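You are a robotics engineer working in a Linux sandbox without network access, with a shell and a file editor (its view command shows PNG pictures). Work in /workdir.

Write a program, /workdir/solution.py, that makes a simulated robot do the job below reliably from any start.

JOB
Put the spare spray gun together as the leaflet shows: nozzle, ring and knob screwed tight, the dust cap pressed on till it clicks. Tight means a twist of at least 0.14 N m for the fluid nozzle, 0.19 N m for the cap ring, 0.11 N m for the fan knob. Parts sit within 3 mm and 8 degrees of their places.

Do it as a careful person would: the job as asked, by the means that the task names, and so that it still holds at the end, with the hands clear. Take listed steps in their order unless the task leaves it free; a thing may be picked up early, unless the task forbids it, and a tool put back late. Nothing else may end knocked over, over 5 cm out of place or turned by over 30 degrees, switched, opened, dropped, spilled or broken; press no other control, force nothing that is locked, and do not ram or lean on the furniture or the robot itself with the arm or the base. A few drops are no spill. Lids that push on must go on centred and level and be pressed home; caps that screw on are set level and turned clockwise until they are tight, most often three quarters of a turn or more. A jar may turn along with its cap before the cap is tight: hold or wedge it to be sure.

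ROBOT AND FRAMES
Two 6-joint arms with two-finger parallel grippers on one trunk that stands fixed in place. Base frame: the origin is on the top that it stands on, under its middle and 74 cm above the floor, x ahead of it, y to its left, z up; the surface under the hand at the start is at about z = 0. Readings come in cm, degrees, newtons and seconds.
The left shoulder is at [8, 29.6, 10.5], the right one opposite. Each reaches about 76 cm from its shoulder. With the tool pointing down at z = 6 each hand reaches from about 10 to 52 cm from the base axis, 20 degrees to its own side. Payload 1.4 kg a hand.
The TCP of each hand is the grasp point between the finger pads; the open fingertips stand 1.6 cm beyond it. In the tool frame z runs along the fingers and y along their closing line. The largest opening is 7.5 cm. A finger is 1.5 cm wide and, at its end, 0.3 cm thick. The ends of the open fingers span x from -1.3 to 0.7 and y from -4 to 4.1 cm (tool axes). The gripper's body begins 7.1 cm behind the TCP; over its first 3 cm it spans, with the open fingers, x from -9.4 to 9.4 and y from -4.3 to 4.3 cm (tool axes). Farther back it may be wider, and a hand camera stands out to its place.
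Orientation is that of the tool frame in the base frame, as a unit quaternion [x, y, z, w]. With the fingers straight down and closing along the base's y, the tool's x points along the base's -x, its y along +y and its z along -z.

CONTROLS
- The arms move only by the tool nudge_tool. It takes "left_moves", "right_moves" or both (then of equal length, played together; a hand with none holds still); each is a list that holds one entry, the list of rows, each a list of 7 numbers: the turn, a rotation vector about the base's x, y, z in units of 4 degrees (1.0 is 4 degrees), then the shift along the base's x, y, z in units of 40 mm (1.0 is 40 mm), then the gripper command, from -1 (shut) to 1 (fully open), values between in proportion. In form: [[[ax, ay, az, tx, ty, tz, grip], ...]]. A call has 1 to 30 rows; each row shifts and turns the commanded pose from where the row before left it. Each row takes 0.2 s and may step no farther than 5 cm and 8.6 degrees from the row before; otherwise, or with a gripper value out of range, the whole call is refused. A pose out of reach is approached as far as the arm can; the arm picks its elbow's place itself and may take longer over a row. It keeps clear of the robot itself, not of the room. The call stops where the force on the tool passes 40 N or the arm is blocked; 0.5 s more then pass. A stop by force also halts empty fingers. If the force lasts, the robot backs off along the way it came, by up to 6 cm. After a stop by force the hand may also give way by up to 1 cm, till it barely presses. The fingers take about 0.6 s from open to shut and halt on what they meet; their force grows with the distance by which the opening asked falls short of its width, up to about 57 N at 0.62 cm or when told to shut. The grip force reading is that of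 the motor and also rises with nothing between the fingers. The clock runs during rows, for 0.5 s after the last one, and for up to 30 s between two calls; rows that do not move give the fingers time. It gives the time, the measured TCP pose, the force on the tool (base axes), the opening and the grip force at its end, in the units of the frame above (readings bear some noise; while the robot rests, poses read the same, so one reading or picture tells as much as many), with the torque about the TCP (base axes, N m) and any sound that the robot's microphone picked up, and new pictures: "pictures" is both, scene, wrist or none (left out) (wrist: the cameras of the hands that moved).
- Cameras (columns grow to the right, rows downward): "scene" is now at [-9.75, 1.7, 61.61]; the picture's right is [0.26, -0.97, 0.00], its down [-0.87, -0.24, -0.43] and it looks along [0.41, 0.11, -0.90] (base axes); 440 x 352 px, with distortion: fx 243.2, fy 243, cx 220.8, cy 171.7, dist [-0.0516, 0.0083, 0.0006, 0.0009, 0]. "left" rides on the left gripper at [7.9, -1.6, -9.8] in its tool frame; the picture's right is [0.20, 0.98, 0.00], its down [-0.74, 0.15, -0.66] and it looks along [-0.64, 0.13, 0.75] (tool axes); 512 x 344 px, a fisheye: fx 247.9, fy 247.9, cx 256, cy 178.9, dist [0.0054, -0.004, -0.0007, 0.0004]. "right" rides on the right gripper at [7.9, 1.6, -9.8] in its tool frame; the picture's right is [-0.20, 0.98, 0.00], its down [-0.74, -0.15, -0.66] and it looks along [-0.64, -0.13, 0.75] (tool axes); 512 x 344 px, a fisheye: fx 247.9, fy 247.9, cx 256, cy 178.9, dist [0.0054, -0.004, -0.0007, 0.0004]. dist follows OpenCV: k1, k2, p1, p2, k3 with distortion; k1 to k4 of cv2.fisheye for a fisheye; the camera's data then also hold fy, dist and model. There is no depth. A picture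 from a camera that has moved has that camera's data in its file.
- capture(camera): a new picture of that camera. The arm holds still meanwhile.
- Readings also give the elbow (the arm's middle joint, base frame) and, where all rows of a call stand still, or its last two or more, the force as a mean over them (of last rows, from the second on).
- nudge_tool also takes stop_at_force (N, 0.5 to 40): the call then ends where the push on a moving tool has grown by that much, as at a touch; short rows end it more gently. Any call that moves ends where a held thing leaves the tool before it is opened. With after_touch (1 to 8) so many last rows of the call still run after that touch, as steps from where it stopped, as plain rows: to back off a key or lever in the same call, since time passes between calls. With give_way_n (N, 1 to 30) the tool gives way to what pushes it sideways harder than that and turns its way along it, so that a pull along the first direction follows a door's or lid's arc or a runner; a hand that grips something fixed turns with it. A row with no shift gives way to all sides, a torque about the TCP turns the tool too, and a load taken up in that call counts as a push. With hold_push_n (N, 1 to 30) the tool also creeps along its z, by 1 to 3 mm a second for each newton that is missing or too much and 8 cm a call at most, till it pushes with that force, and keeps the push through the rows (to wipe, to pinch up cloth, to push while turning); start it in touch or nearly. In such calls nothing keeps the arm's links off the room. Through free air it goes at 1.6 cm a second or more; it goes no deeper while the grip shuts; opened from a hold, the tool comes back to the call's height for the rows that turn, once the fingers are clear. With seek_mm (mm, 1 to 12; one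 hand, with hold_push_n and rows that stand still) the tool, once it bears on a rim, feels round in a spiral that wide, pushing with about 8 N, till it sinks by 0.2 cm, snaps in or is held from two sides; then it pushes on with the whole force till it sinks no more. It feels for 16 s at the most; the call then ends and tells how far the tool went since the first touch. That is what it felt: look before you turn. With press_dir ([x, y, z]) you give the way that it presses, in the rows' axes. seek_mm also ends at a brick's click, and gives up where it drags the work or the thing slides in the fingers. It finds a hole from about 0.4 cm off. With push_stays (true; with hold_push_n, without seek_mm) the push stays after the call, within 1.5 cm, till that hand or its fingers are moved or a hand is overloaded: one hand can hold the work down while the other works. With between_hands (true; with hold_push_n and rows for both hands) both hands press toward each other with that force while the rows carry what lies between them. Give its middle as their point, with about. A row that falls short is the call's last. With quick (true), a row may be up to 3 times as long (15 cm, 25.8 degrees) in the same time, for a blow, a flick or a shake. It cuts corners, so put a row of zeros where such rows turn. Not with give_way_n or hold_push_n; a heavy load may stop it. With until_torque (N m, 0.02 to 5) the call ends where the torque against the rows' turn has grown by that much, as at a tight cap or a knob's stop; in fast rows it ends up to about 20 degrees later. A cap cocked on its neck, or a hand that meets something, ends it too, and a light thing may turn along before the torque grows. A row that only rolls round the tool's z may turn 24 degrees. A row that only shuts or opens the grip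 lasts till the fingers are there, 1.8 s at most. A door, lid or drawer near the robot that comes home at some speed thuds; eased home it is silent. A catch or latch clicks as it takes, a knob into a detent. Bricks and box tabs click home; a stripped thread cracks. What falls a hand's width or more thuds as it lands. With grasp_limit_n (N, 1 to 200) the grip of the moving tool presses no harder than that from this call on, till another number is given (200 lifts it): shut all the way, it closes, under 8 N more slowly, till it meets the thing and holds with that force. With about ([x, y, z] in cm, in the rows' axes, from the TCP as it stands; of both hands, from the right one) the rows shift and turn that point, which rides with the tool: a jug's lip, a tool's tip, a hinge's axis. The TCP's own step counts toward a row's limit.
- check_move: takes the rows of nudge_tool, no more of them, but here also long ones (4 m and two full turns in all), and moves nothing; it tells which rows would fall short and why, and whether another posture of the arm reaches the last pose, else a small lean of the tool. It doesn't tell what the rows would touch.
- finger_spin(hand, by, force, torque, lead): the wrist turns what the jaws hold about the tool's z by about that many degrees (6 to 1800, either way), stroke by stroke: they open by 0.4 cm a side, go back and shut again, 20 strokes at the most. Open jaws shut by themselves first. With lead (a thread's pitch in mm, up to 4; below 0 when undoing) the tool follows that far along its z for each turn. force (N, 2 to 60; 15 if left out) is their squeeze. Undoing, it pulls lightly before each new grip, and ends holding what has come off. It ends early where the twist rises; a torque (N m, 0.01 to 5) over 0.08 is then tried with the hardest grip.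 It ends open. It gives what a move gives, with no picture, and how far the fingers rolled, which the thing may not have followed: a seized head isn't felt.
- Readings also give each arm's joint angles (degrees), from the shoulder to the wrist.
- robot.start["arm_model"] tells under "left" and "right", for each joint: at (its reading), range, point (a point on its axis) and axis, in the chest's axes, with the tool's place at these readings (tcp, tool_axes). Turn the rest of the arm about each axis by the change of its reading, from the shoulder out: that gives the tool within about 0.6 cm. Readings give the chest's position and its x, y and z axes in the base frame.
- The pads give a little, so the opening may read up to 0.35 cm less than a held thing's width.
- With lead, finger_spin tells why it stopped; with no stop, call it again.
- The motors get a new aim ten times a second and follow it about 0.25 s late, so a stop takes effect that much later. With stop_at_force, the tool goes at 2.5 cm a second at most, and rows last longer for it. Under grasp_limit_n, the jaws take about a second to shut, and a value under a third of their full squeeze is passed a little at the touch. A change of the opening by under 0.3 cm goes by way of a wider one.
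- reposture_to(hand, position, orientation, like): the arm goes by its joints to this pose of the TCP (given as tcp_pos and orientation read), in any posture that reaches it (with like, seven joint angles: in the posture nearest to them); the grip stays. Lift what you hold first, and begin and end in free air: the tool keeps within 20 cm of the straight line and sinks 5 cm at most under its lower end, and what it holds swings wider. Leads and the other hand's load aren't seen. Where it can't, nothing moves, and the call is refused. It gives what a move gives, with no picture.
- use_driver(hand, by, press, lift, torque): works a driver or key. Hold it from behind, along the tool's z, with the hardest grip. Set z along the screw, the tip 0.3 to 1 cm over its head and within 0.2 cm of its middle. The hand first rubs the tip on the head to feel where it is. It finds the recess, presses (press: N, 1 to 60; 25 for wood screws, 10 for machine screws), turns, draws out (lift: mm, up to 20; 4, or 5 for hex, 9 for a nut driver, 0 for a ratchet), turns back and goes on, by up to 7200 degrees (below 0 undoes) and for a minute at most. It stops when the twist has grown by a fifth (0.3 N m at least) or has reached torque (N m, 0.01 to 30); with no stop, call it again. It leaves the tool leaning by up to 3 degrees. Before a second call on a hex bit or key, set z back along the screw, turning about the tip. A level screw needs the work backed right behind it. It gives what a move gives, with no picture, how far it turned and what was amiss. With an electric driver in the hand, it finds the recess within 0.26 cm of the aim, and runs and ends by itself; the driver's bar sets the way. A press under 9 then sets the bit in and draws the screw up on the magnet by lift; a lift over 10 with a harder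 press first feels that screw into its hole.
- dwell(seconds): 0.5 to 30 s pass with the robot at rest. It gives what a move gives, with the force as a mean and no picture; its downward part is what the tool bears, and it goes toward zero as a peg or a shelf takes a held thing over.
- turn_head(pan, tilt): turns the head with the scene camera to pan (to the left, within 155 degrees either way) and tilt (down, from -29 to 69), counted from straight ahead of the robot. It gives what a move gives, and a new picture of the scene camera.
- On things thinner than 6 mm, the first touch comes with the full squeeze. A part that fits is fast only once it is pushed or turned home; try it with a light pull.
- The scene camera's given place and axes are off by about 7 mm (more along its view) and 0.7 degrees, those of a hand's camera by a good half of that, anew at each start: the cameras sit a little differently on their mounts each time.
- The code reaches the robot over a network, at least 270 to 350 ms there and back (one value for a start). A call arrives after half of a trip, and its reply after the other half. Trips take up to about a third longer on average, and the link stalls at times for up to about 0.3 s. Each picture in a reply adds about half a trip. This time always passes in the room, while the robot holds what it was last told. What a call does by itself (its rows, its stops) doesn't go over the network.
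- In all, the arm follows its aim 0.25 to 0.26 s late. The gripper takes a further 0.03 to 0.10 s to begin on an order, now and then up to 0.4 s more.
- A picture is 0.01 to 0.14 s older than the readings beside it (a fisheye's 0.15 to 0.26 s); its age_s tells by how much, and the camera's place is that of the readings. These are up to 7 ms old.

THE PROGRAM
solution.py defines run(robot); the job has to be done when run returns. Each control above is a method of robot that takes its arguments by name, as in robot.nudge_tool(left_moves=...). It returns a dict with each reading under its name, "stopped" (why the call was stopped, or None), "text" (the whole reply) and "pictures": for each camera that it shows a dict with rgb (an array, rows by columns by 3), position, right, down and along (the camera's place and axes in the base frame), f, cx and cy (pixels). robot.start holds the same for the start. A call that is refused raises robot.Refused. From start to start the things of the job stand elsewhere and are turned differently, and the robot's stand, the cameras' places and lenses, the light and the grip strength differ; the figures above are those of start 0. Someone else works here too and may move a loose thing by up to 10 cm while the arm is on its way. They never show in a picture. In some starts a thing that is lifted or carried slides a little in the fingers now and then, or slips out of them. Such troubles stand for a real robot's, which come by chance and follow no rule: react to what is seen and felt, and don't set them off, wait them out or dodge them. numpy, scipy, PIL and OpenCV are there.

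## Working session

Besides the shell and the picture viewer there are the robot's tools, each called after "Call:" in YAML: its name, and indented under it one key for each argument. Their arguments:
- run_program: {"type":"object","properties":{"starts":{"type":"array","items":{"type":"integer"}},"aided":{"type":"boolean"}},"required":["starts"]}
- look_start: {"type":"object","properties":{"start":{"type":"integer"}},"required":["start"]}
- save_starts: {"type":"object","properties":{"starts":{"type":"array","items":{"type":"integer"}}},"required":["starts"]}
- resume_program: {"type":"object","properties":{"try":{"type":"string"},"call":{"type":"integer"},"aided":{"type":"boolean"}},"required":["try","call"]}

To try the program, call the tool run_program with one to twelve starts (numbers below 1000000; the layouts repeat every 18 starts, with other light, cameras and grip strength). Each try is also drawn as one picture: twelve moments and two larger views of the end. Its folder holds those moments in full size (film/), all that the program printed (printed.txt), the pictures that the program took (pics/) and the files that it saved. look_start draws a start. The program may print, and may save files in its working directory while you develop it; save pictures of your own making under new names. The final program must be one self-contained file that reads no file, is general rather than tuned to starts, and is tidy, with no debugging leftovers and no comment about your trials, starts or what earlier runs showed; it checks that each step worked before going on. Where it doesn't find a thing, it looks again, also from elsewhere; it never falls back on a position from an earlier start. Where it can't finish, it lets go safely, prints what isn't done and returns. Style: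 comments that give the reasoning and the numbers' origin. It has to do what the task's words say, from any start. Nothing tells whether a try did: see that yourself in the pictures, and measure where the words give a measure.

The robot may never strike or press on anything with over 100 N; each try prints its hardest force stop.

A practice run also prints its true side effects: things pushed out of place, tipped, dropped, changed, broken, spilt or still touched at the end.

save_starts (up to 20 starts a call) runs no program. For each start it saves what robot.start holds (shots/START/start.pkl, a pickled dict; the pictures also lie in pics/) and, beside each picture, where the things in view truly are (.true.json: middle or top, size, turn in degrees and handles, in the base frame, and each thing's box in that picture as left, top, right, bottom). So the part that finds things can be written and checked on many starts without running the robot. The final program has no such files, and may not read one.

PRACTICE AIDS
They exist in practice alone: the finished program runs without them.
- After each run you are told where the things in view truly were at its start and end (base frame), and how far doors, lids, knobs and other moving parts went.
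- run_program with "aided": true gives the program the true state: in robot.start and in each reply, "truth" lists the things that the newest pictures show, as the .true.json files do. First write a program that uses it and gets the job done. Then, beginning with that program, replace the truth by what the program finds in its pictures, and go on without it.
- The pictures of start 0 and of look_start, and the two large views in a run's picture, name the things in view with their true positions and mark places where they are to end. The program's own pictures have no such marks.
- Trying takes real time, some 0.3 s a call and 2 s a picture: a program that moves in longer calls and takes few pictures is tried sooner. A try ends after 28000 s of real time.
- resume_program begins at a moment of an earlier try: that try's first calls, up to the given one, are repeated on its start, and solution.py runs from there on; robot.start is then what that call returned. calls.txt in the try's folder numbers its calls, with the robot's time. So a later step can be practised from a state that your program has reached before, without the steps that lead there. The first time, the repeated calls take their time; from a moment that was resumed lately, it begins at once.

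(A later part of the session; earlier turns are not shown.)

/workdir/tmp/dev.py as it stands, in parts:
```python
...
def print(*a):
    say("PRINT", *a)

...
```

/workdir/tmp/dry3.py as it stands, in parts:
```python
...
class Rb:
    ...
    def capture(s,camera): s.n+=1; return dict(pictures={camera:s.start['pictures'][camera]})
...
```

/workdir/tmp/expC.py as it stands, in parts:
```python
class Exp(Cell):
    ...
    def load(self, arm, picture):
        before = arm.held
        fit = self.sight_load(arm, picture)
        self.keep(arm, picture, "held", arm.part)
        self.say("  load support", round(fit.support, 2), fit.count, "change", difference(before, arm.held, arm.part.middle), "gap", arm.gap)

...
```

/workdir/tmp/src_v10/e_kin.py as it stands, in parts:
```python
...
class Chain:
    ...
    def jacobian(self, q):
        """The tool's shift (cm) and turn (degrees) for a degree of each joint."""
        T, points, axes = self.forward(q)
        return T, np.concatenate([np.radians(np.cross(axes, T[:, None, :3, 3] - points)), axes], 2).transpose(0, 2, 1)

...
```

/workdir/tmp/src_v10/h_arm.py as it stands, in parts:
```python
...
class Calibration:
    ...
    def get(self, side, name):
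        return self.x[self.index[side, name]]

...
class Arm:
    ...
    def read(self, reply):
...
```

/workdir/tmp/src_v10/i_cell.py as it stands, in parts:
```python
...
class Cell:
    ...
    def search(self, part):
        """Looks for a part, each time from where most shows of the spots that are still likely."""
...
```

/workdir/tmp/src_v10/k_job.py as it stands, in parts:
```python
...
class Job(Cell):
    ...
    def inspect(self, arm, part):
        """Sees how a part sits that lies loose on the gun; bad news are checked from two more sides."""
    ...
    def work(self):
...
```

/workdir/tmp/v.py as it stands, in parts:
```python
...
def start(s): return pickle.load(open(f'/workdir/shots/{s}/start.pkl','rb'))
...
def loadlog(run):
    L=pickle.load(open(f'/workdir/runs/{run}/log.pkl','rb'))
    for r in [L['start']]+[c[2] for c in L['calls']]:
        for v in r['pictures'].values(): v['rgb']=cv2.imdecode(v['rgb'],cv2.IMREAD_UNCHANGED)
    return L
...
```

View /workdir/tmp/m.png

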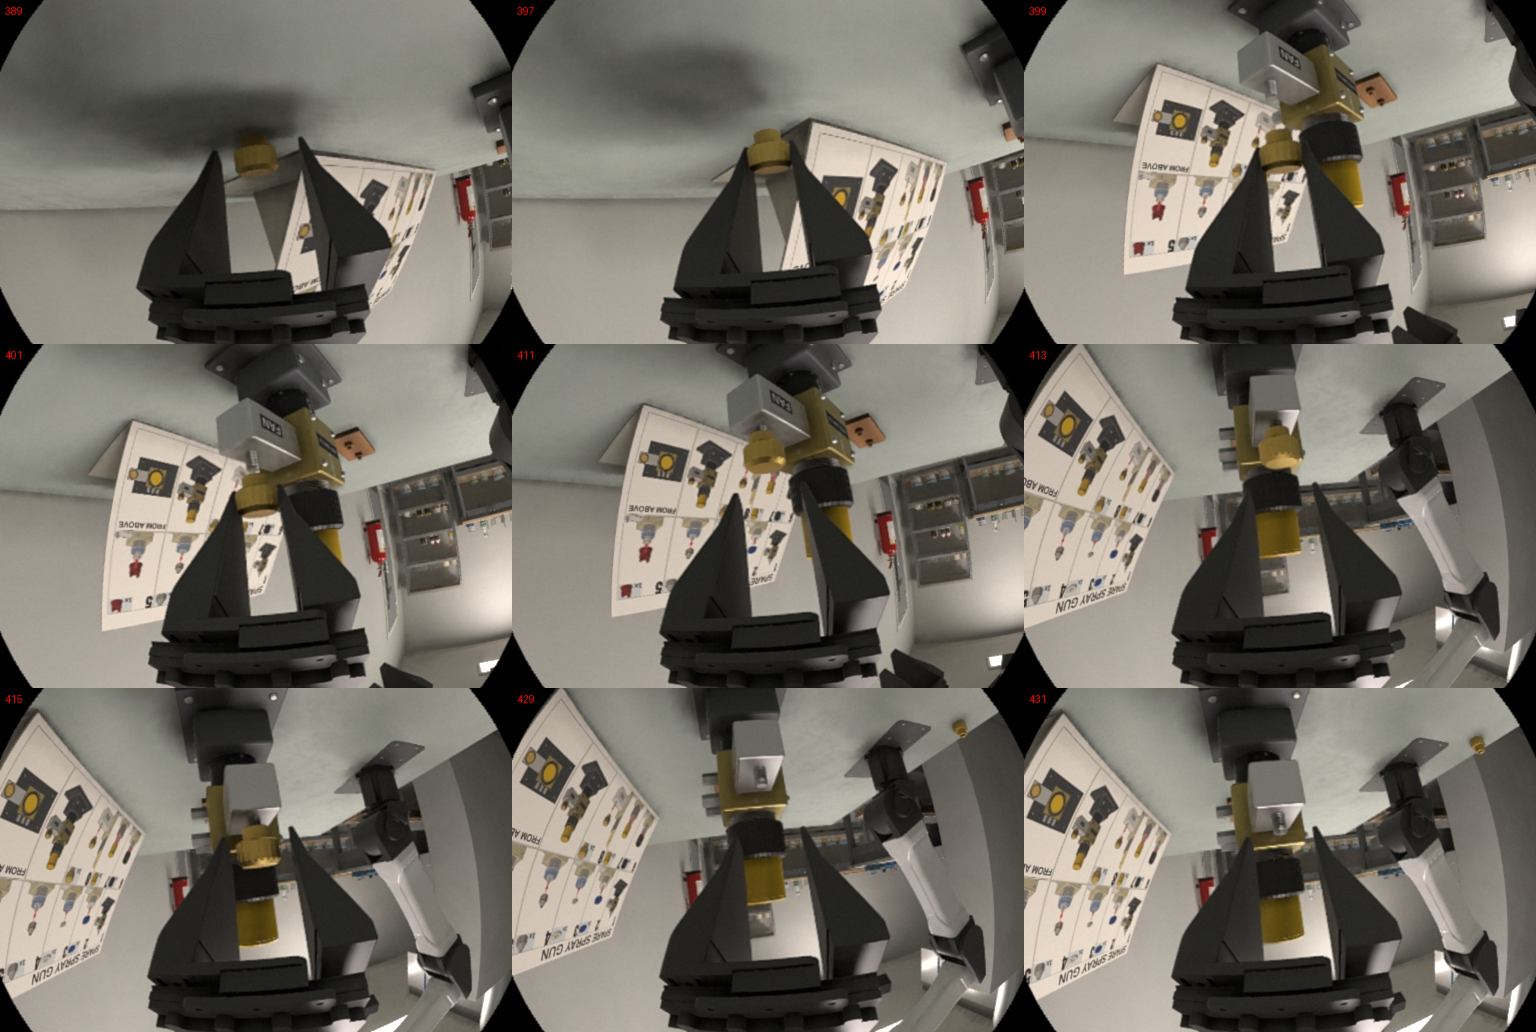

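```bash
cd /workdir; cat tmp/dev.py; cat tmp/d.sh; cat tmp/j4.py; ./build.sh tmp/dev.py; cat src/d_parts.py
```

```text
# ================= development wrapper
import pickle, time, traceback, functools
DEV = dict(globals().get("DEV", {}))
class Logged:
    def __init__(self, robot):
        self._r, self.start, self.Refused, self.log = robot, robot.start, robot.Refused, []
        self.t = 0
    def __getattr__(self, name):
        f = getattr(self._r, name)
        def call(**kw):
            r = f(**kw); self.log.append((name, kw, r)); self.t = r.get("time_s", self.t); return r
        return call
    def save(self, extra=None):
        def slim(r):
            r = dict(r); r['pictures'] = {k: {**v, 'rgb': cv2.imencode('.png', np.ascontiguousarray(v['rgb']))[1]} for k, v in (r.get('pictures') or {}).items()}
            return r
        pickle.dump(dict(start=slim(self.start), calls=[(n, kw, slim(r)) for n, kw, r in self.log], extra=extra), open('log.pkl', 'wb'))

_J = [None]
def say(*a):
    r = _J[0].robot
    with open("dbg.txt", "a") as f:
        _print(f"[{len(r.log)} {r.t:.0f}s]", *a, file=f)
_print = print
def print(*a):
    say("PRINT", *a)

def truth(name):
    r = _J[0].robot
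    for _, _, rep in r.log[::-1] + [(0, 0, r.start)]:
        t = rep.get("truth") or []
        for x in (t["things"] if isinstance(t, dict) else t):
            if x["name"] == name:
                return f"TRUE {x['centre']} foot {x['foot_top_z'][0]} yaw {x['yaw']} tilt {x['tilt']}"
    return ""

def pstr(T, part):
    return "None" if T is None else f"{apply(T, part.middle)} foot {T[2,3]:.2f} lean {lean_of(T):.0f} yaw {bearing(T[:,0]):.0f}"

class Dev(Job):
    shots = []
    def keep(self, arm, what, part, **k):
        self.shots.append(dict(call=len(self.robot.log), side=arm.side, what=what, part=part and part.name, tool=arm.tool, mount=arm.mount,
                               gun=self.gun, held=arm.held, place=self.places.get(part), gap=arm.gap,
                               fitted={p.name: T for p, T in self.fitted.items()}) | k)
    def off(self, arm, part, held):
        D = inv(self.gun) @ arm.tool @ held
        h = turn(Z * (arm.heading - bearing(self.gun[:, 0])))
        return f"fwd,side,z {(D[:3, 3] - part.axis) @ h} lean {np.degrees(D[:3, 2] @ h)[:2]} yaw {bearing(D[:, 0]):.0f} F {arm.force} gap {arm.gap}"
    def use(self, arm):
        was = arm.calibrated; super().use(arm)
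        if not was: say("calibrated", arm.side, "gun", self.calibration.x[:3], {p.name[-5:]: (T[:2, 3].round(0).tolist(), round(float(self.sure[p]), 2)) for p, T in self.places.items()})
    def plan_pick(self, part, T, at_gun):
        r = super().plan_pick(part, T, at_gun); say("  plan", part.name, f"{r[0]:.2g}", r[1].side, f"heading {r[2]:.0f} pitch {r[3]}", pstr(T, part)); return r
    def search(self, part):
        say("search", part.name); super().search(part); say("  found", pstr(self.places[part], part), round(self.sure[part], 2), truth(part.name))
    def examine(self, part):
        say("examine", part.name); super().examine(part); say("  lies", pstr(self.places[part], part), round(self.sure[part], 2), truth(part.name))
    def take(self, arm, part, heading, pitch):
        self._arm = arm; say("take", part.name); super().take(arm, part, heading, pitch)
    def sight_part(self, view, part, radius):
        s, T = super().sight_part(view, part, radius); self.keep(self._arm, "table", part, place=self.places[part] if T is None else T)
        say(f"  look {s:.2f}", pstr(T, part), truth(part.name)); return s, T
    def sight_gun(self, arm, picture, reach=6):
        before = inv(arm.tool) @ self.gun; ok = super().sight_gun(arm, picture, reach)
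        d = difference(before, inv(arm.tool) @ self.gun, 17 * Z)
        if not ok or np.abs(d[:3]).max() > 0.15: say("  gun", ok, d)
        return ok
    def sight_load(self, arm, picture):
        before = arm.held; ok = super().sight_load(arm, picture); self.keep(arm, "held", arm.part)
        say("  load", ok, "change", difference(before, arm.held, arm.part.middle), self.off(arm, arm.part, arm.held) if arm.tool[2, 3] > 11 else arm.gap, truth(arm.part.name)); return ok
    def sight_fitted(self, arm, picture, part):
        T = super().sight_fitted(arm, picture, part)
        self.keep(arm, "after", part, **({} if T is None else dict(fitted={p.name: t for p, t in (self.fitted | {part: T}).items()})))
        say("  sits", part.name, pstr(T, part), truth(part.name)); return T
    def lower(self, arm, over, may_rub):
        follow = arm.follow
        def logged(postures, **k):
            try: follow(postures, **k)
            finally: say("    star" if len(postures) > 9 else "    sink", self.off(arm, arm.part, arm.held))
        arm.follow = logged
        say("    from", self.off(arm, arm.part, arm.held))
        try: return super().lower(arm, over, may_rub)
        finally: del arm.follow
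    def sight_horns(self, arm, picture):
        super().sight_horns(arm, picture)
        if AIR_CAP in self.done and DUST_CAP not in self.fitted: say(f"  horns {self.horns_askew():.1f} gun y {bearing(self.gun[:, 1]):.0f}", truth("air cap"))
    turned = dict.fromkeys(PARTS, 0.0)
    def screw(self, part):
        try: super().screw(part)
        finally: say("  screwed", part.name, pstr(self.fitted.get(part), part), truth(part.name))
    def shut(self, arm, part, squeeze, *a):
        try: super().shut(arm, part, squeeze, *a)
        finally:
            if part not in self.fitted or abs(arm.gap - part.width) > 0.2: say("  shut", arm.gap, squeeze, "F", arm.force)
    def put_down(self, arm):
        part = arm.part; say("put down", part.name); super().put_down(arm); say("  at", pstr(self.places[part], part))
    def regrip(self, part):
        r = super().regrip(part); say("regrip", part.name, r[0].side, "pitch", round(lean_of(r[1]) - 180), np.round(r[2]), "gap", r[0].gap); return r
    def take_off(self, part):
        say("take off", part.name); super().take_off(part)
    def twist(self, arm, part, held, first, last, **o):
        b = arm.heading; r = super().twist(arm, part, held, first, last, **o); self.turned[part] += wrap(b - arm.heading - 150) + 150
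        say(f"  twist {first:.0f}>{last:.0f} at {arm.heading:.0f} total {self.turned[part]:.0f} M {self.resistance(arm, part):.2f}", self.off(arm, part, held), "STOP" if r and "torque" in r else r or "", arm.sounds); return r
    def press(self, part):
        try: super().press(part)
        finally: say("  sounds", self.sounds, truth("air cap"))

def run(robot):
    np.set_printoptions(precision=2, suppress=True, linewidth=250)
    robot = Logged(robot)
    job = _J[0] = globals().get("Trial", Dev)(robot)
    try:
        job.work()
    except Exception:
        say(traceback.format_exc()); _print(traceback.format_exc()[-400:])
    say("end"); _print("time", robot.t, "calls", len(robot.log))
    robot.save(job.shots)
#!/bin/bash
# d.sh run from to  (call numbers)
awk -v a=$2 -v b=$3 '{n=substr($1,2)+0} n>=a && n<=b' /workdir/runs/$1/dbg.txt | sed 's/  */ /g; s/\[ /[/g; s/ \]/]/g; s/fwd,side,z //; s/ centre.*//; s/stopped //' | cut -c1-${4:-190}
from v import *
L=loadlog(sys.argv[1]); a,b=int(sys.argv[2]),int(sys.argv[3])
for i,(n,kw,r) in enumerate(L['calls']):
    if a<=i+1<=b and n!='capture':
        side=[k[:-6] for k in kw if k.endswith('_moves')]
        if not side: print(i+1,n); continue
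        side=side[0]; rows=np.array(kw[side+'_moves'][0])
        t=r['text']; notes=[l for l in t.split('\n') if not any(l.startswith(k) for k in ('left_','right_','time_s','chest','head','truth'))]
        print(i+1,side[0],len(rows),'d',(rows[:,3:6].sum(0)*4).round(1),'p',r[side+'_tcp_pos'],'q',np.delete(r[side+'_joint angles'],2),' '.join(notes)[:int(sys.argv[4]) if len(sys.argv)>4 else 200])
2574 solution.py


# ---------------------------------------------------------------- the parts

class Part:
    """A part to fit. Its frame has z up its axis from the middle of its underside.

    Gripping. width: what the fingers close on; squeeze (N); tip: how far over the underside the fingertips
    end; waist: the height of the middle of the band that can be gripped.
    Heights of its underside on the gun. clear: above all that it has to pass; mouth: where the fit gets narrow;
    past: under every rim that can catch it; rest: where its own weight takes it; seat: where it has to end.
    axis: where on the gun it goes.
    period: the turn after which it looks the same; turns and tight (N m): its thread; peg: its height in store."""

    def __init__(self, name, colour, pieces, width, squeeze, tip, waist, clear, mouth, past, rest, seat,
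                 axis=np.zeros(3), period=0, turns=0, tight=0.0, peg=0.0):
        self.name, self.colour, self.pieces = name, colour, pieces
        self.width, self.squeeze, self.tip, self.waist = width, squeeze, tip, waist
        self.clear, self.mouth, self.past, self.rest, self.seat = clear, mouth, past, rest, seat
        self.axis, self.period, self.turns, self.tight, self.peg = axis, period, turns, tight, peg
        self.solids = [piece for piece in pieces if isinstance(piece, Solid)]
        self.points = np.vstack([piece.points for piece in pieces])
        self.radius, self.height = np.hypot(*self.points[:, :2].T).max(), self.points[:, 2].max()
        self.middle = Z * self.height / 2
        self.room = [pillar(self.radius, (0, self.height))]

    def lowest(self, T):
        return apply(T, self.points)[:, 2].min()

    def resting(self, R, spot):
        """The pose in which it is turned by R, has its middle over the spot, and touches the spot's level."""
        T = pose(-R @ self.middle, R)
        return shifted(T, spot - Z * self.lowest(T))

    def upright(self, z, yaw=0.0):
        """The pose, in the gun's frame, in which it stands level at a height over its place."""
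        return pose(self.axis + z * Z, turn(Z * yaw))

    def falls(self):
        """The leans (degrees) in which it can come to lie after a fall.

        The nozzle can lie on its cone, the knob on its neck's rim, and the air cap on its flange or on its horns."""
        return {SEAL: [0], NOZZLE: [0, 90, 119], AIR_CAP: [0, 98, 133], KNOB: [0, 62, 90, 180]}.get(self, [0, 90, 180])

    def leaning(self, lean):
        """Its turn when it leans so: onto a flat of the nozzle, or with both horns of the air cap at one height."""
        return turn((X if self is AIR_CAP else Y) * lean)

    @property
    def two_faced(self):
        """Its outline is the same from both ends."""
        return self in (BAFFLE, RING, DUST_CAP)

    def turned_over(self, T):
        return T @ about(self.middle, 180 * X)


def lean_of(T):
    return angle_between(T[:3, 2], Z)


def lies(T):
    return 45 < lean_of(T) < 140


def drum(radius, low, high, material, chamfer=0.04):
    return lathe([(radius - 0.03, low), (radius, low + 0.03), (radius, high - chamfer), (radius - chamfer, high)],
                 material)


def hole(radius, z):
    """A hole in the top, or at z = 0 in the underside."""
    return Mark(circle(radius, z, 20), Z if z else -Z, "hole")


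def hexagon(flats, low, high, material):
    """Two of its flats face along x."""
    return Solid(np.vstack([circle(flats / np.sqrt(3), z, 6) for z in (low, high)]) @ turn(Z * 30), material)


# The shapes are fitted to close pictures, and the heights on the gun follow from them. The fingertips reach
# under the two washers and meet the gun first, so these slide down the last bit of the post by themselves.
BAFFLE = Part("air baffle", "blue", [drum(1.75, 0, 0.8, "blue"), hole(0.52, 0.8), hole(0.52, 0)],
              width=3.5, squeeze=20, tip=-0.1, waist=0.4,
              clear=NEEDLE_TOP, mouth=POST_TOP, past=16.4, rest=HEAD_TOP, seat=HEAD_TOP, peg=1.8)
SEAL = Part("nozzle seal", "white", [drum(0.978, 0, 0.4, "white"), hole(0.52, 0.4)],
            width=2.0, squeeze=12, tip=-0.25, waist=0.2,
            clear=NEEDLE_TOP, mouth=POST_TOP, past=16.85, rest=16.0, seat=16.0, peg=1.8)
NOZZLE = Part("fluid nozzle", "grey",
              [hexagon(1.915, 0, 1.03, "grey"), lathe([(0.937, 1.03), (0.31, 2.215)], "grey", 20),
               Mark(circle(0.937, 1.03, 20), Z, "seam"), hole(0.17, 2.215), hole(0.55, 0)],
              width=1.9, squeeze=30, tip=0.25, waist=0.55,
              clear=NEEDLE_TOP, mouth=POST_TOP, past=16.97, rest=16.7, seat=16.4, period=60, turns=3, tight=0.14)
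AIR_CAP = Part("air cap", "red",
               [drum(1.8, 0, 0.48, "red"), drum(1.51, 0.48, 2.55, "red", 0.1), hole(0.5, 2.55), hole(1.2, 0),
                *(block((x - 0.24, x + 0.24), (-0.36, 0.36), (2.5, 3.6), "red", 0.05) for x in (-1.1, 1.1))],
               width=3.0, squeeze=35, tip=1.2, waist=1.8,
               clear=18.6, mouth=17.4, past=16.3, rest=16.0, seat=16.0, period=180)
RING = Part("cap ring", "black",
            [lathe([(2.3, 0), (2.4, 0.1), (2.4, 2.6), (2.22, 2.82)], "black"), hole(1.58, 2.82), hole(1.98, 0)],
            width=4.8, squeeze=30, tip=0.8, waist=1.4,
            clear=19.6, mouth=17.3, past=14.85, rest=14.5, seat=14.03, turns=3, tight=0.19)
DUST_CAP = Part("dust cap", "yellow", [drum(1.85, 0, 3.45, "yellow", 0.17), hole(1.55, 0)],
                width=3.7, squeeze=45, tip=1.3, waist=1.7,
                clear=19.6, mouth=18.55, past=18.0, rest=17.06, seat=16.92)
KNOB = Part("fan knob", "gold",
            [drum(0.735, 0, 0.8, "gold"), lathe([(1.1, 0.78), (1.21, 0.88), (1.21, 1.91), (0.9, 2.21)], "gold"),
             hole(0.36, 0)],
            width=2.4, squeeze=30, tip=0.7, waist=1.4,
            clear=STUD_TOP, mouth=STUD_TOP, past=12.9, rest=12.6, seat=ARM_TOP, axis=STUD, turns=6, tight=0.11)
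PARTS = [BAFFLE, SEAL, NOZZLE, AIR_CAP, RING, DUST_CAP, KNOB]      # the leaflet's order
```

Call:
run_program:
  starts: [160]
  aided: true

```text
start 160: the program ran to its end; ended at 1054 s after 437 calls; force stops 0; side effects: none; picture: runs/048_start160/film.png
truly, at the start (base frame, cm): air baffle middle [31.3, 46.8, 2.2], turned -89.0 degrees; nozzle seal middle [31.4, 40.6, 2.0], turned -89.0 degrees; air cap middle [25.3, 3.4, 1.8], turned 55.0 degrees; fluid nozzle middle [22.3, 30.3, 1.1], turned -130.0 degrees; cap ring middle [21.3, -15.4, 1.4], turned -179.0 degrees; dust cap middle [37.6, 9.6, 1.7], turned 38.0 degrees; fan knob middle [45.8, 6.6, 1.1], turned 12.0 degrees; leaflet middle [57.1, 31.9, 13.3], turned -93.0 degrees; peg board middle [31.4, 43.8, 1.2], turned -89.0 degrees; sealed lacquer tin middle [70.5, -34.0, 3.9], turned -130.0 degrees
truly, at the end (base frame, cm): cap ring middle [30.5, 19.0, 15.4], turned -147.0 degrees; dust cap middle [30.5, 19.0, 18.6], turned 8.0 degrees; fan knob middle [30.5, 12.4, 13.1], turned 29.0 degrees; peg board middle [31.3, 43.8, 1.2], turned -90.0 degrees; leaflet middle [57.1, 31.9, 13.3], turned -93.0 degrees
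time 1053.4 calls 437
```

```bash
cd /workdir; bash tmp/d.sh 048_start160 345 400 | head -30; cat > solution.py <<'E'
def run(robot):
    print(robot.start["text"][:1500])
    r = robot.capture(camera="right")
    t = r.get("truth"); t = t["things"] if isinstance(t, dict) else t
    print([x for x in t if "knob" in x["name"]])
E
```

```text
[347 743s] sits fan knob [0.02 -6.62 13.72] foot 12.61 lean 1 yaw 18 TRUE [30.5, 12.4, 13.7] foot 12.6 yaw 29.0 tilt 0
[349 748s] gun True [-0.17 0.07 0.02 0.04 0.01 0.28]
[355 757s] regrip fan knob right pitch -45 [106. 12.] gap 2.26
[356 763s] twist 106>12 at 12 total 94 M 0.07 [0.02 -0.15 12.76] lean [-0.27 0.11] yaw -76 F [0.4 -3.6 -1.] gap 2.26 []
[359 774s] twist 106>12 at 12 total 188 M 0.08 [0.12 -0.22 13.32] lean [-1.21 -0.15] yaw -76 F [-1.2 -5.4 -0.1] gap 2.23 []
[362 784s] twist 106>12 at 12 total 282 M 0.08 [0.1 -0.15 12.75] lean [-0.6 0.11] yaw -76 F [-0.7 -5.3 0.5] gap 2.26 []
[365 797s] twist 106>12 at 13 total 375 M 0.07 [0.04 -0.06 12.57] lean [-0.38 0.23] yaw -76 F [-0.9 -4.3 -0.2] gap 2.26 []
[368 809s] twist 106>12 at 13 total 469 M 0.11 [-0.09 -0.11 12.5] lean [-0.09 0.21] yaw -75 F [0. -4.8 1.1] gap 2.29 []
[371 821s] twist 106>12 at 13 total 562 M 0.08 [-0.04 -0.07 12.57] lean [0.13 0.49] yaw -76 F [-0.7 -6.8 -0.9] gap 2.29 []
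[374 833s] twist 107>12 at 12 total 657 M 0.11 [0.05 -0.21 12.59] lean [-0.37 0.34] yaw -76 F [-1.3 -4.8 0.5] gap 2.29 []
[377 846s] twist 107>12 at 12 total 751 M 0.10 [-0.02 -0.2 12.31] lean [-0.08 0.46] yaw -76 F [0.3 -4.9 -0.3] gap 2.29 []
[380 858s] twist 107>12 at 12 total 846 M 0.03 [0.1 -0.18 12.67] lean [-0.84 0.08] yaw -76 F [-0.9 -4.8 -1.1] gap 2.26 []
[383 871s] twist 106>12 at 12 total 940 M 0.08 [0.04 -0.15 12.45] lean [-0.4 0.17] yaw -76 F [-1.3 -6.3 0.1] gap 2.26 []
[386 882s] twist 106>12 at 13 total 1033 M 0.04 [-0.02 -0.06 12.38] lean [-0.29 -0.04] yaw -76 F [1.5 -1.7 0.2] gap 2.26 []
[389 893s] twist 106>12 at 12 total 1127 M 0.04 [0.03 -0.21 12.51] lean [-0.53 0.15] yaw -76 F [0. -5.6 0.8] gap 2.26 []
[392 907s] twist 106>12 at 12 total 1222 M 0.05 [-0.01 -0.12 12.23] lean [0.17 0.73] yaw -76 F [-0.4 -6.5 0.] gap 2.29 []
[395 919s] twist 106>12 at 12 total 1316 M 0.07 [0.13 -0.18 12.33] lean [-0.54 0.44] yaw -76 F [-0.1 -5.9 0.3] gap 2.29 []
[398 931s] twist 106>12 at 12 total 1410 M 0.07 [0.06 -0.19 12.38] lean [-0.35 0.44] yaw -76 F [-1.3 -5.5 -1.9] gap 2.29 []
```

Call:
resume_program:
  try: "047_start160"
  call: 373
  aided: true

```text
start 160: the program ran to its end; ended at 781 s after 1 calls; force stops 0; side effects: gun knob is still touched; picture: runs/049_start160/film.png
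truly, at the start (base frame, cm): air baffle middle [31.3, 46.8, 2.2], turned -89.0 degrees; nozzle seal middle [31.4, 40.6, 2.0], turned -89.0 degrees; air cap middle [25.3, 3.4, 1.8], turned 55.0 degrees; fluid nozzle middle [22.3, 30.3, 1.1], turned -130.0 degrees; cap ring middle [21.3, -15.4, 1.4], turned -179.0 degrees; dust cap middle [37.6, 9.6, 1.7], turned 38.0 degrees; fan knob middle [45.8, 6.6, 1.1], turned 12.0 degrees; leaflet middle [57.1, 31.9, 13.3], turned -93.0 degrees; peg board middle [31.4, 43.8, 1.2], turned -89.0 degrees; sealed lacquer tin middle [70.5, -34.0, 3.9], turned -130.0 degrees
truly, at the end (base frame, cm): air baffle middle [30.5, 19.0, 15.6], turned -167.0 degrees; nozzle seal middle [30.6, 19.0, 16.2], turned -154.0 degrees; fluid nozzle middle [30.5, 19.0, 17.5], turned -82.0 degrees; cap ring middle [30.5, 19.0, 15.4], turned -148.0 degrees; dust cap middle [30.5, 19.0, 18.6], turned 13.0 degrees; fan knob middle [29.9, 12.7, 14.3], turned -63.0 degrees; leaflet middle [57.1, 31.9, 13.3], turned -93.0 degrees; peg board middle [31.2, 44.0, 1.2], turned -90.0 degrees
time_s: 780.8
left_tcp_pos: [28.79, 30.28, 35.12]
left_orientation: [-0.007, 0.903, 0.001, 0.43]
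left_ft_force: [0.4, -0.5, -1.0]
left_moment: [0.0, -0.02, 0.0]
left_finger_gap: 4.9
left_finger_force: 0.1
left_joint angles: [-0.8, -25.3, 0.0, 79.1, 75.3, 89.9, 0.1]
left_elbow: [-3.29, 29.9, 34.4]
right_tcp_pos: [29.92, 11.89, 15.43]
right_orientation: [-0.098, 0.923, 0.049, 0.369]
right_ft_force: [-1.7, -5.3, -2.1]
right_moment: [0.04, 0.0, 0.07]
right_finger_gap: 2.26
right_finger_force: 25.9
right_joint angles: [68.3, 27.6, 0.0, 69.2, 54.2, 124.4, 47.1]
right_elbow: [11.32, -16.79, 33.89]
right joints allow a turn about the tool's z of: [70.0, -170.0]
chest position: [-0.01, -0.01, 10.5]
chest axes: [[1.0, 0.0, 0.0], [0.0, 1.0, 0.0], [0.0, 0.0, 1.0]]
head pan, tilt: [18.5, 55.9]
[{'name': 'fan knob', 'centre': [29.9, 12.7, 14.3], 'size': [2.4, 2.4, 2.2], 'yaw': -63.0, 'tilt': 2, 'foot_top_z': [13.2, 15.4]}]
```

```bash
cd /workdir/tmp; python j4.py 048_start160 347 366 60; cat v.py | head -40
```

```text
348 r 16 d [ 0.2 -0.3 -0.4] p [31.43, 11.06, 17.71] q [ 49.5  30.3  60.   61.7  53.7 -45.5] right joints allow a turn about the tool's z of: [170.0, -70
350 r 4 d [-0.8  0.4 -2.8] p [30.97, 11.49, 14.34] q [ 50.2  30.   68.1  54.8  53.3 -45.7] right joints allow a turn about the tool's z of: [170.0, -70
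352 r 2 d [ 0.1 -0.2  0.4] p [30.97, 11.46, 14.54] q [ 50.1  29.7  68.2  54.8  53.3 -45.7] right joints allow a turn about the tool's z of: [170.0, -70
353 r 2 d [-0.  -0.1  0.3] p [30.95, 11.4, 14.94] q [ 50.2  29.   68.4  54.5  53.8 -44.7] right joints allow a turn about the tool's z of: [170.0, -70
354 r 2 d [ 0.1 -0.  -0.1] p [30.95, 11.36, 14.9] q [ 50.3  28.9  68.6  54.6  53.9 -45.8] right joints allow a turn about the tool's z of: [170.0, -70
355 r 2 d [0. 0. 0.] p [30.96, 11.35, 14.86] q [ 50.3  28.5  69.3  53.9  54.1 -45.8] right joints allow a turn about the tool's z of: [170.0, -70
356 r 17 d [-0.6  0.6 -0.4] p [30.51, 11.62, 14.94] q [ 67.8  28.9  68.3  55.1 125.3  47.2] right joints allow a turn about the tool's z of: [70.0, -170
357 r 15 d [ 1.  -0.7  0.3] p [31.09, 11.11, 15.46] q [ 49.7  28.7  67.7  55.7  53.2 -45.6] right joints allow a turn about the tool's z of: [170.0, -70
358 r 2 d [0. 0. 0.] p [31.16, 11.21, 15.47] q [ 49.7  28.8  67.7  55.3  53.2 -45.5] right joints allow a turn about the tool's z of: [170.0, -70
359 r 17 d [-1.   0.9 -0.9] p [30.5, 11.61, 15.47] q [ 68.   27.8  69.1  54.  125.6  46.3] right joints allow a turn about the tool's z of: [70.0, -170
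360 r 15 d [ 1.1 -0.7  0.3] p [31.28, 11.27, 14.82] q [ 49.7  29.4  68.   54.9  53.3 -45.4] right joints allow a turn about the tool's z of: [170.0, -70
361 r 2 d [0. 0. 0.] p [31.18, 11.28, 14.88] q [ 49.7  29.5  67.9  55.1  52.9 -45.5] right joints allow a turn about the tool's z of: [170.0, -70
362 r 17 d [-1.1  0.7 -0.4] p [30.55, 11.66, 14.92] q [ 67.9  28.6  68.9  54.4 125.4  46.8] right joints allow a turn about the tool's z of: [70.0, -170
363 r 15 d [ 1.  -0.7  0.3] p [31.11, 11.33, 14.69] q [ 49.9  29.3  68.6  54.4  53.2 -45.3] right joints allow a turn about the tool's z of: [170.0, -70
364 r 2 d [0. 0. 0.] p [31.13, 11.36, 14.68] q [ 49.9  29.4  68.4  54.5  53.2 -45.6] right joints allow a turn about the tool's z of: [170.0, -70
365 r 17 d [-1.   0.6 -0.3] p [30.59, 11.66, 14.75] q [ 67.7  28.6  69.2  53.8 125.   46.2] right joints allow a turn about the tool's z of: [70.0, -170
366 r 15 d [ 1.  -0.7  0.3] p [31.14, 11.19, 14.68] q [ 49.7  29.2  68.6  54.8  53.1 -45.9] right joints allow a turn about the tool's z of: [170.0, -70
import sys,json,pickle,glob,os
sys.path.insert(0,'/workdir/tmp')
from crop import crop,sheet
_src=''.join(open(f).read() for f in sorted(glob.glob('/workdir/src/[a-y]_*.py')))
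exec(compile(_src,'/workdir/tmp/_all.py','exec'))
open('/workdir/tmp/_all.py','w').write(_src)
np.set_printoptions(precision=2,suppress=True,linewidth=170)
def load(path):
    path=path.replace('.png','')
    d=json.load(open(path+'.json')); d['rgb']=cv2.imread(path+'.png')[...,::-1].copy()
    p=Picture(d); p.name=path; return p
def start(s): return pickle.load(open(f'/workdir/shots/{s}/start.pkl','rb'))
def draw(pic,sets,sc=3,box=None,label=None,margin=15):
    """sets: list of (pixels,color bgr)"""
    allp=np.vstack([s[0] for s in sets]+[np.zeros((0,2))])
    if box is None:
        if len(allp)==0: box=(0,0,*pic.size.astype(int))
        else:
            lo=np.maximum(allp.min(0)-margin,0).astype(int); hi=np.minimum(allp.max(0)+margin,pic.size).astype(int); box=(*lo,*hi)
    x0,y0,x1,y1=box
    im=cv2.resize(np.clip(pic.rgb,0,255).astype(np.uint8)[y0:y1,x0:x1,::-1],None,fx=sc,fy=sc,interpolation=cv2.INTER_CUBIC)
    for px,col in sets:
        for u,v in px:
            cv2.circle(im,(int(((u-x0+.5)*sc-.5)*16),int(((v-y0+.5)*sc-.5)*16)),12 if sc>2 else 8,col,-1,cv2.LINE_AA,4)
    if pic.fisheye: im=im[::-1,::-1].copy()
    if label: cv2.putText(im,label,(3,12),0,0.4,(0,255,255),1)
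    return im
def loadlog(run):
    L=pickle.load(open(f'/workdir/runs/{run}/log.pkl','rb'))
    for r in [L['start']]+[c[2] for c in L['calls']]:
        for v in r['pictures'].values(): v['rgb']=cv2.imdecode(v['rgb'],cv2.IMREAD_UNCHANGED)
    return L
COLS=[(200,60,0),(0,0,220),(0,150,0),(160,0,160),(0,150,200),(80,80,80)]
def plot(series,title='',size=(260,200),lim=None):
    im=np.full((size[1],size[0],3),255,np.uint8); A=np.vstack([np.c_[x,y] for x,y in series])
    lo,hi=(A.min(0),A.max(0)) if lim is None else map(np.array,lim); pad=(hi-lo)*.06+1e-6; lo=lo-pad; hi=hi+pad
    f=lambda p:((np.array(p,float)-lo)/(hi-lo)*size*(1,-1)+(0,size[1])).astype(int)
    for k in (0,1):
        st=10**np.floor(np.log10((hi-lo)[k]/2.5)); st*=5 if (hi-lo)[k]/st>15 else 2 if (hi-lo)[k]/st>8 else 1
        for t in np.arange(np.ceil(lo[k]/st)*st,hi[k],st):
```

```bash
cd /workdir; grep -h "twist" runs/04[246]_*/dbg.txt | head -3; python - <<'E'
import glob,re,numpy as np
rows=[]
for f in sorted(glob.glob('runs/04[2468]_*/dbg.txt')):
    part=None;k=0
    for l in open(f):
        m=re.search(r'regrip (\w+ \w+) (\w+) pitch (-?\d+)',l)
        if m: part,side,pitch=m.group(1),m.group(2),-int(m.group(3)); k=0
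        m=re.search(r'twist (-?\d+)>(-?\d+) at (-?\d+) total (-?\d+).*?fwd,side,z \[([^\]]*)\]',l)
        if m and abs(int(m.group(1))-int(m.group(2)))>20:
            v=[float(x) for x in m.group(5).split()]
            rows.append((f.split('/')[1],part,side,pitch,k,int(m.group(1))-int(m.group(2)),int(m.group(4)),*v)); k+=1
rest={'fan knob':(12.6,12.0,6),'fluid nozzle':(16.7,16.4,3),'cap ring':(14.5,14.03,3)}
for p,(r,s,t) in rest.items():
    R=[x for x in rows if x[1]==p]
    e=np.array([x[9]-max(s,r-(r-s)*x[6]/360/t) for x in R]); k=np.array([x[4] for x in R]); xy=np.array([np.hypot(x[7],x[8]) for x in R])
    for kk in (0,1,2,3): print(p,kk,np.percentile(e[k==kk],[0,10,50,90,100]).round(2),np.percentile(xy[k==kk],[50,90,100]).round(2))
    print(p,'all',np.percentile(e,[0,10,50,90,99,100]).round(2))
    for i in np.argsort(-e)[:8]: print('   ',R[i],round(e[i],2))
E
```

```text
[98 182s]   twist 35>-82 at -82 total 118 M 0.08 fwd,side,z [ 0.17 -0.07 16.66] lean [-0.69  0.28] yaw -112 F [-3.1 -1.5 -0.3] gap 1.81  []
[101 194s]   twist 37>-82 at -82 total 237 M 0.05 fwd,side,z [ 0.17 -0.07 16.72] lean [-0.66 -0.05] yaw -112 F [-2.6 -0.7 -0.2] gap 1.81  []
[104 206s]   twist 38>-82 at -82 total 357 M 0.04 fwd,side,z [ 0.12 -0.06 16.65] lean [-0.52 -0.05] yaw -111 F [-1.1 -0.1  0.5] gap 1.81  []
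fan knob 0 [-0.17 -0.08  0.04  0.18  0.42] [0.1  0.24 0.34]
fan knob 1 [-0.1   0.04  0.3   0.61  0.77] [0.15 0.24 0.35]
fan knob 2 [-0.25 -0.05  0.06  0.19  0.28] [0.11 0.2  0.28]
fan knob 3 [-0.22 -0.1   0.05  0.15  0.21] [0.11 0.22 0.25]
fan knob all [-0.36 -0.08  0.04  0.17  0.53  0.77]
    ('048_start160', 'fan knob', 'right', 45, 1, 94, 188, 0.12, -0.22, 13.32) 0.77
    ('044_start139', 'fan knob', 'right', 40, 1, 114, 226, 0.04, 0.03, 13.21) 0.67
    ('046_start144', 'fan knob', 'right', 45, 1, 94, 187, 0.07, -0.21, 13.18) 0.63
    ('046_start162', 'fan knob', 'right', 45, 1, 94, 187, 0.01, -0.21, 13.18) 0.63
    ('046_start150', 'fan knob', 'right', 45, 1, 104, 207, 0.0, -0.22, 13.13) 0.59
    ('042_start504', 'fan knob', 'right', 45, 1, 94, 186, 0.31, -0.16, 13.12) 0.57
    ('044_start132', 'fan knob', 'right', 45, 1, 104, 206, 0.03, -0.18, 13.11) 0.57
    ('046_start146', 'fan knob', 'right', 35, 1, 109, 217, -0.13, 0.11, 13.1) 0.56
fluid nozzle 0 [-0.04  0.01  0.06  0.11  0.26] [0.14 0.22 0.27]
fluid nozzle 1 [-0.07  0.02  0.16  0.33  0.46] [0.17 0.28 0.44]
fluid nozzle 2 [-0.01  0.01  0.08  0.16  0.22] [0.11 0.2  0.26]
fluid nozzle 3 [-0.09 -0.01  0.09  0.14  0.22] [0.14 0.22 0.26]
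fluid nozzle all [-0.18 -0.02  0.06  0.16  0.33  0.46]
    ('046_start146', 'fluid nozzle', 'right', 40, 1, 119, 235, 0.06, -0.07, 17.09) 0.46
    ('044_start132', 'fluid nozzle', 'left', 35, 9, 61, 654, 0.19, 0.0, 16.97) 0.45
    ('042_start128', 'fluid nozzle', 'left', 40, 1, 119, 238, 0.31, 0.09, 17.02) 0.39
    ('044_start137', 'fluid nozzle', 'right', 35, 1, 60, 175, 0.06, -0.15, 17.02) 0.37
    ('042_start508', 'fluid nozzle', 'left', 30, 1, 120, 237, 0.18, -0.04, 16.97) 0.34
    ('046_start148', 'fluid nozzle', 'left', 30, 1, 121, 181, -0.01, -0.06, 16.97) 0.32
    ('044_start141', 'fluid nozzle', 'left', 35, 1, 120, 239, 0.25, -0.1, 16.94) 0.31
    ('042_start124', 'fluid nozzle', 'left', 35, 1, 121, 238, 0.19, -0.07, 16.93) 0.3
cap ring 0 [-0.14 -0.11 -0.03  0.08  0.13] [0.1  0.21 0.29]
cap ring 1 [-0.15 -0.03  0.14  0.45  0.58] [0.18 0.28 0.39]
cap ring 2 [-0.12 -0.06  0.04  0.16  0.22] [0.11 0.25 0.29]
cap ring 3 [-0.13 -0.09 -0.02  0.08  0.24] [0.13 0.23 0.34]
cap ring all [-0.16 -0.08  0.01  0.14  0.48  0.58]
    ('042_start128', 'cap ring', 'right', 40, 1, 124, 246, 0.19, -0.17, 14.97) 0.58
    ('046_start146', 'cap ring', 'right', 40, 1, 124, 246, 0.04, -0.07, 14.96) 0.57
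    ('042_start596', 'cap ring', 'right', 40, 1, 124, 247, 0.16, -0.1, 14.9) 0.51
    ('044_start134', 'cap ring', 'right', 30, 1, 123, 246, 0.05, -0.08, 14.9) 0.51
    ('044_start137', 'cap ring', 'right', 30, 1, 114, 226, -0.16, -0.11, 14.82) 0.42
    ('044_start135', 'cap ring', 'right', 35, 1, 124, 247, 0.05, -0.16, 14.8) 0.41
    ('044_start130', 'cap ring', 'left', 25, 1, 124, 247, 0.29, -0.01, 14.79) 0.4
    ('042_start569', 'cap ring', 'right', 35, 1, 124, 246, -0.08, -0.12, 14.75) 0.36
```

```bash
cd /workdir/tmp; ls -t | head -70 | tr '\n' ' '; grep -l -i "replay" *.py | head; ls ../runs/046_start144
```

```text
_all.py m.png src_v10 e1.py m4.py m3.py m2.py t_cap2.py src_v9 yaw2.py yaw.py o1.txt dry_8.txt o2.txt dry_17.txt dry_7.txt dry_16.txt dry_6.txt dry_15.txt dry_5.txt dry_14.txt dry_4.txt dry_13.txt dry_3.txt dry_12.txt dry_2.txt dry_11.txt dry_1.txt dry_10.txt dry_0.txt dry_9.txt dry3.py m1_0.pkl m1_1.pkl m1.py mv.py b1.py t_bias.py src_v8 stars.py sum.py l8.py l7.py a.png l6.py l5.py l2b.pkl l4.py l3.py l2a.pkl l2.py b.png l1.py src_v7 final_b.py t_101.py t_cap.py dev.py k14.py k13.py probe.py src_v6 final_a.py k12.py dry_old src_v5 t_full.py dry2.py t_rec.py k11.py k10.py
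l5.py
calls.txt
dbg.txt
film
film.png
log.pkl
pics
printed.txt
solution.py
```

```bash
cd /workdir/tmp; cat l5.py | head -50; python - <<'E'
from v import *
L=loadlog('048_start160')
print(L['calls'][355][2]['text'][:200]); print(L['calls'][355][2].keys())
E
```

```text
# replay of the first hand views with the start guess perturbed
from v import *
from multiprocessing import Pool
def one(run):
    cv2.setNumThreads(1)
    L=loadlog(run); out=[]
    class R: start=L['start']
    rng=np.random.default_rng(hash(run)%1000)
    c0=Cell(R); 
    try: c0.find_fixtures(Picture(R.start['pictures']['scene']))
    except Setback: return run,None
    for trial in range(4):
        c=Cell(R); c.leaflet=c0.leaflet
        d=vec(*(circle(1.5,0,60)[rng.integers(60)][:2]),rng.uniform(-2,2))*(trial>0)
        c.calibration.begin(on_table(*(c0.calibration.x[:3]+d))); c.note_gun()
        for side in ('left','right')[:2]:
            pass
        seen={'left':0,'right':0}; n={'left':0,'right':0}; s=''
        for name,kw,r in L['calls']:
            if name=='nudge_tool':
                for a in c.arms: a.read(r); a.link=a.q.copy()
            elif name=='capture' and kw['camera']!='scene' and n[kw['camera']]<5:
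                k=kw['camera']; arm=c.arms[k=='right']; n[k]+=1; p=Picture(r['pictures'][k])
                c.calibration.forget_slack(k,50)
                f=c.sight_fingers(arm,p) if seen[k]<3 else True
                ok=c.sight_gun(arm,p,(36,16,10)[min(seen[k],2)]); seen[k]+=ok; s+=(k[0] if ok else '_')+('' if f else '!')
        out.append((s,c.calibration.x[:3].round(1).tolist()))
    return run,out
if __name__=='__main__':
    runs=[os.path.basename(d) for d in sorted(glob.glob('/workdir/runs/02[39]_*'))]
    for r in Pool(2).imap(one,runs): print(*r,flush=True)
time_s: 762.7
left_tcp_pos: [28.97, 30.18, 34.97]
left_orientation: [-0.005, 0.903, 0.001, 0.43]
left_ft_force: [-0.2, -1.0, -0.1]
left_moment: [0.03, -0.03, 0.02]
left_finger_gap: 4.9
left_finger_for
dict_keys(['stopped', 'text', 'time_s', 'left_tcp_pos', 'left_orientation', 'left_ft_force', 'left_moment', 'left_finger_gap', 'left_finger_force', 'left_joint angles', 'left_elbow', 'right_tcp_pos', 'right_orientation', 'right_ft_force', 'right_moment', 'right_finger_gap', 'right_finger_force', 'right_joint angles', 'right_elbow', "right joints allow a turn about the tool's z of", 'chest position', 'chest axes', 'head pan, tilt', 'truth', 'pictures'])
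```

```bash
cd /workdir/tmp; cat > rp.py <<'E'
# offline replay of a dev run with its own solution.py; logs the aims
import sys,pickle,cv2,numpy as np,inspect,os
from multiprocessing import Pool
def one(run):
    cv2.setNumThreads(1)
    L=pickle.load(open(f'/workdir/runs/{run}/log.pkl','rb'))
    for r in [L['start']]+[c[2] for c in L['calls']]:
        for v in r['pictures'].values(): v['rgb']=cv2.imdecode(v['rgb'],cv2.IMREAD_UNCHANGED)
    src=open(f'/workdir/runs/{run}/solution.py').read().split('# ================= development wrapper')[0]
    G={'print':lambda *a:None}; exec(compile(src,'sol','exec'),G)
    class Refused(Exception): pass
    out=[]
    class R:
        start=L['start']; i=0
        def __getattr__(s,name):
            def call(**kw):
                n,k,r=L['calls'][s.i]; s.i+=1
                assert n==name,(n,name,s.i)
                for key in kw:
                    if key.endswith('_moves'): assert np.allclose(kw[key],k[key],atol=2e-3),s.i
                return r
            return call
    R.Refused=Refused; rob=R()
    play=G['Arm'].play
    def lp(self,aims,**o):
        b=dict(aim0=self.aim.copy(),q0=self.q.copy(),centre=self.centre.copy(),aims=np.array(aims),side=self.side,who=[f.function for f in inspect.stack(0)[1:7]],opt=o,opening=self.opening)
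        s=play(self,aims,**o)
        out.append(b|dict(aim=self.aim.copy(),q=self.q.copy(),stop=s,call=rob.i,J=self.jacobian(),force=self.force,part=self.part and self.part.name,tool=self.tool))
        return s
    G['Arm'].play=lp
    try: G['Job'](rob).work()
    except AssertionError as e: print(run,'diverged',e)
    pickle.dump(out,open(f'/workdir/tmp/aims_{run}.pkl','wb')); return run,len(out)
if __name__=='__main__':
    for r in Pool(2).imap(one,sys.argv[1:]): print(r,flush=True)
E
time OMP_NUM_THREADS=1 OPENBLAS_NUM_THREADS=1 python rp.py 048_start160 046_start144 046_start146 046_start150
```

```text
('048_start160', 357)
('046_start144', 373)
('046_start146', 374)
('046_start150', 392)
real	2m43.015s
user	4m41.297s
sys	0m7.604s
```

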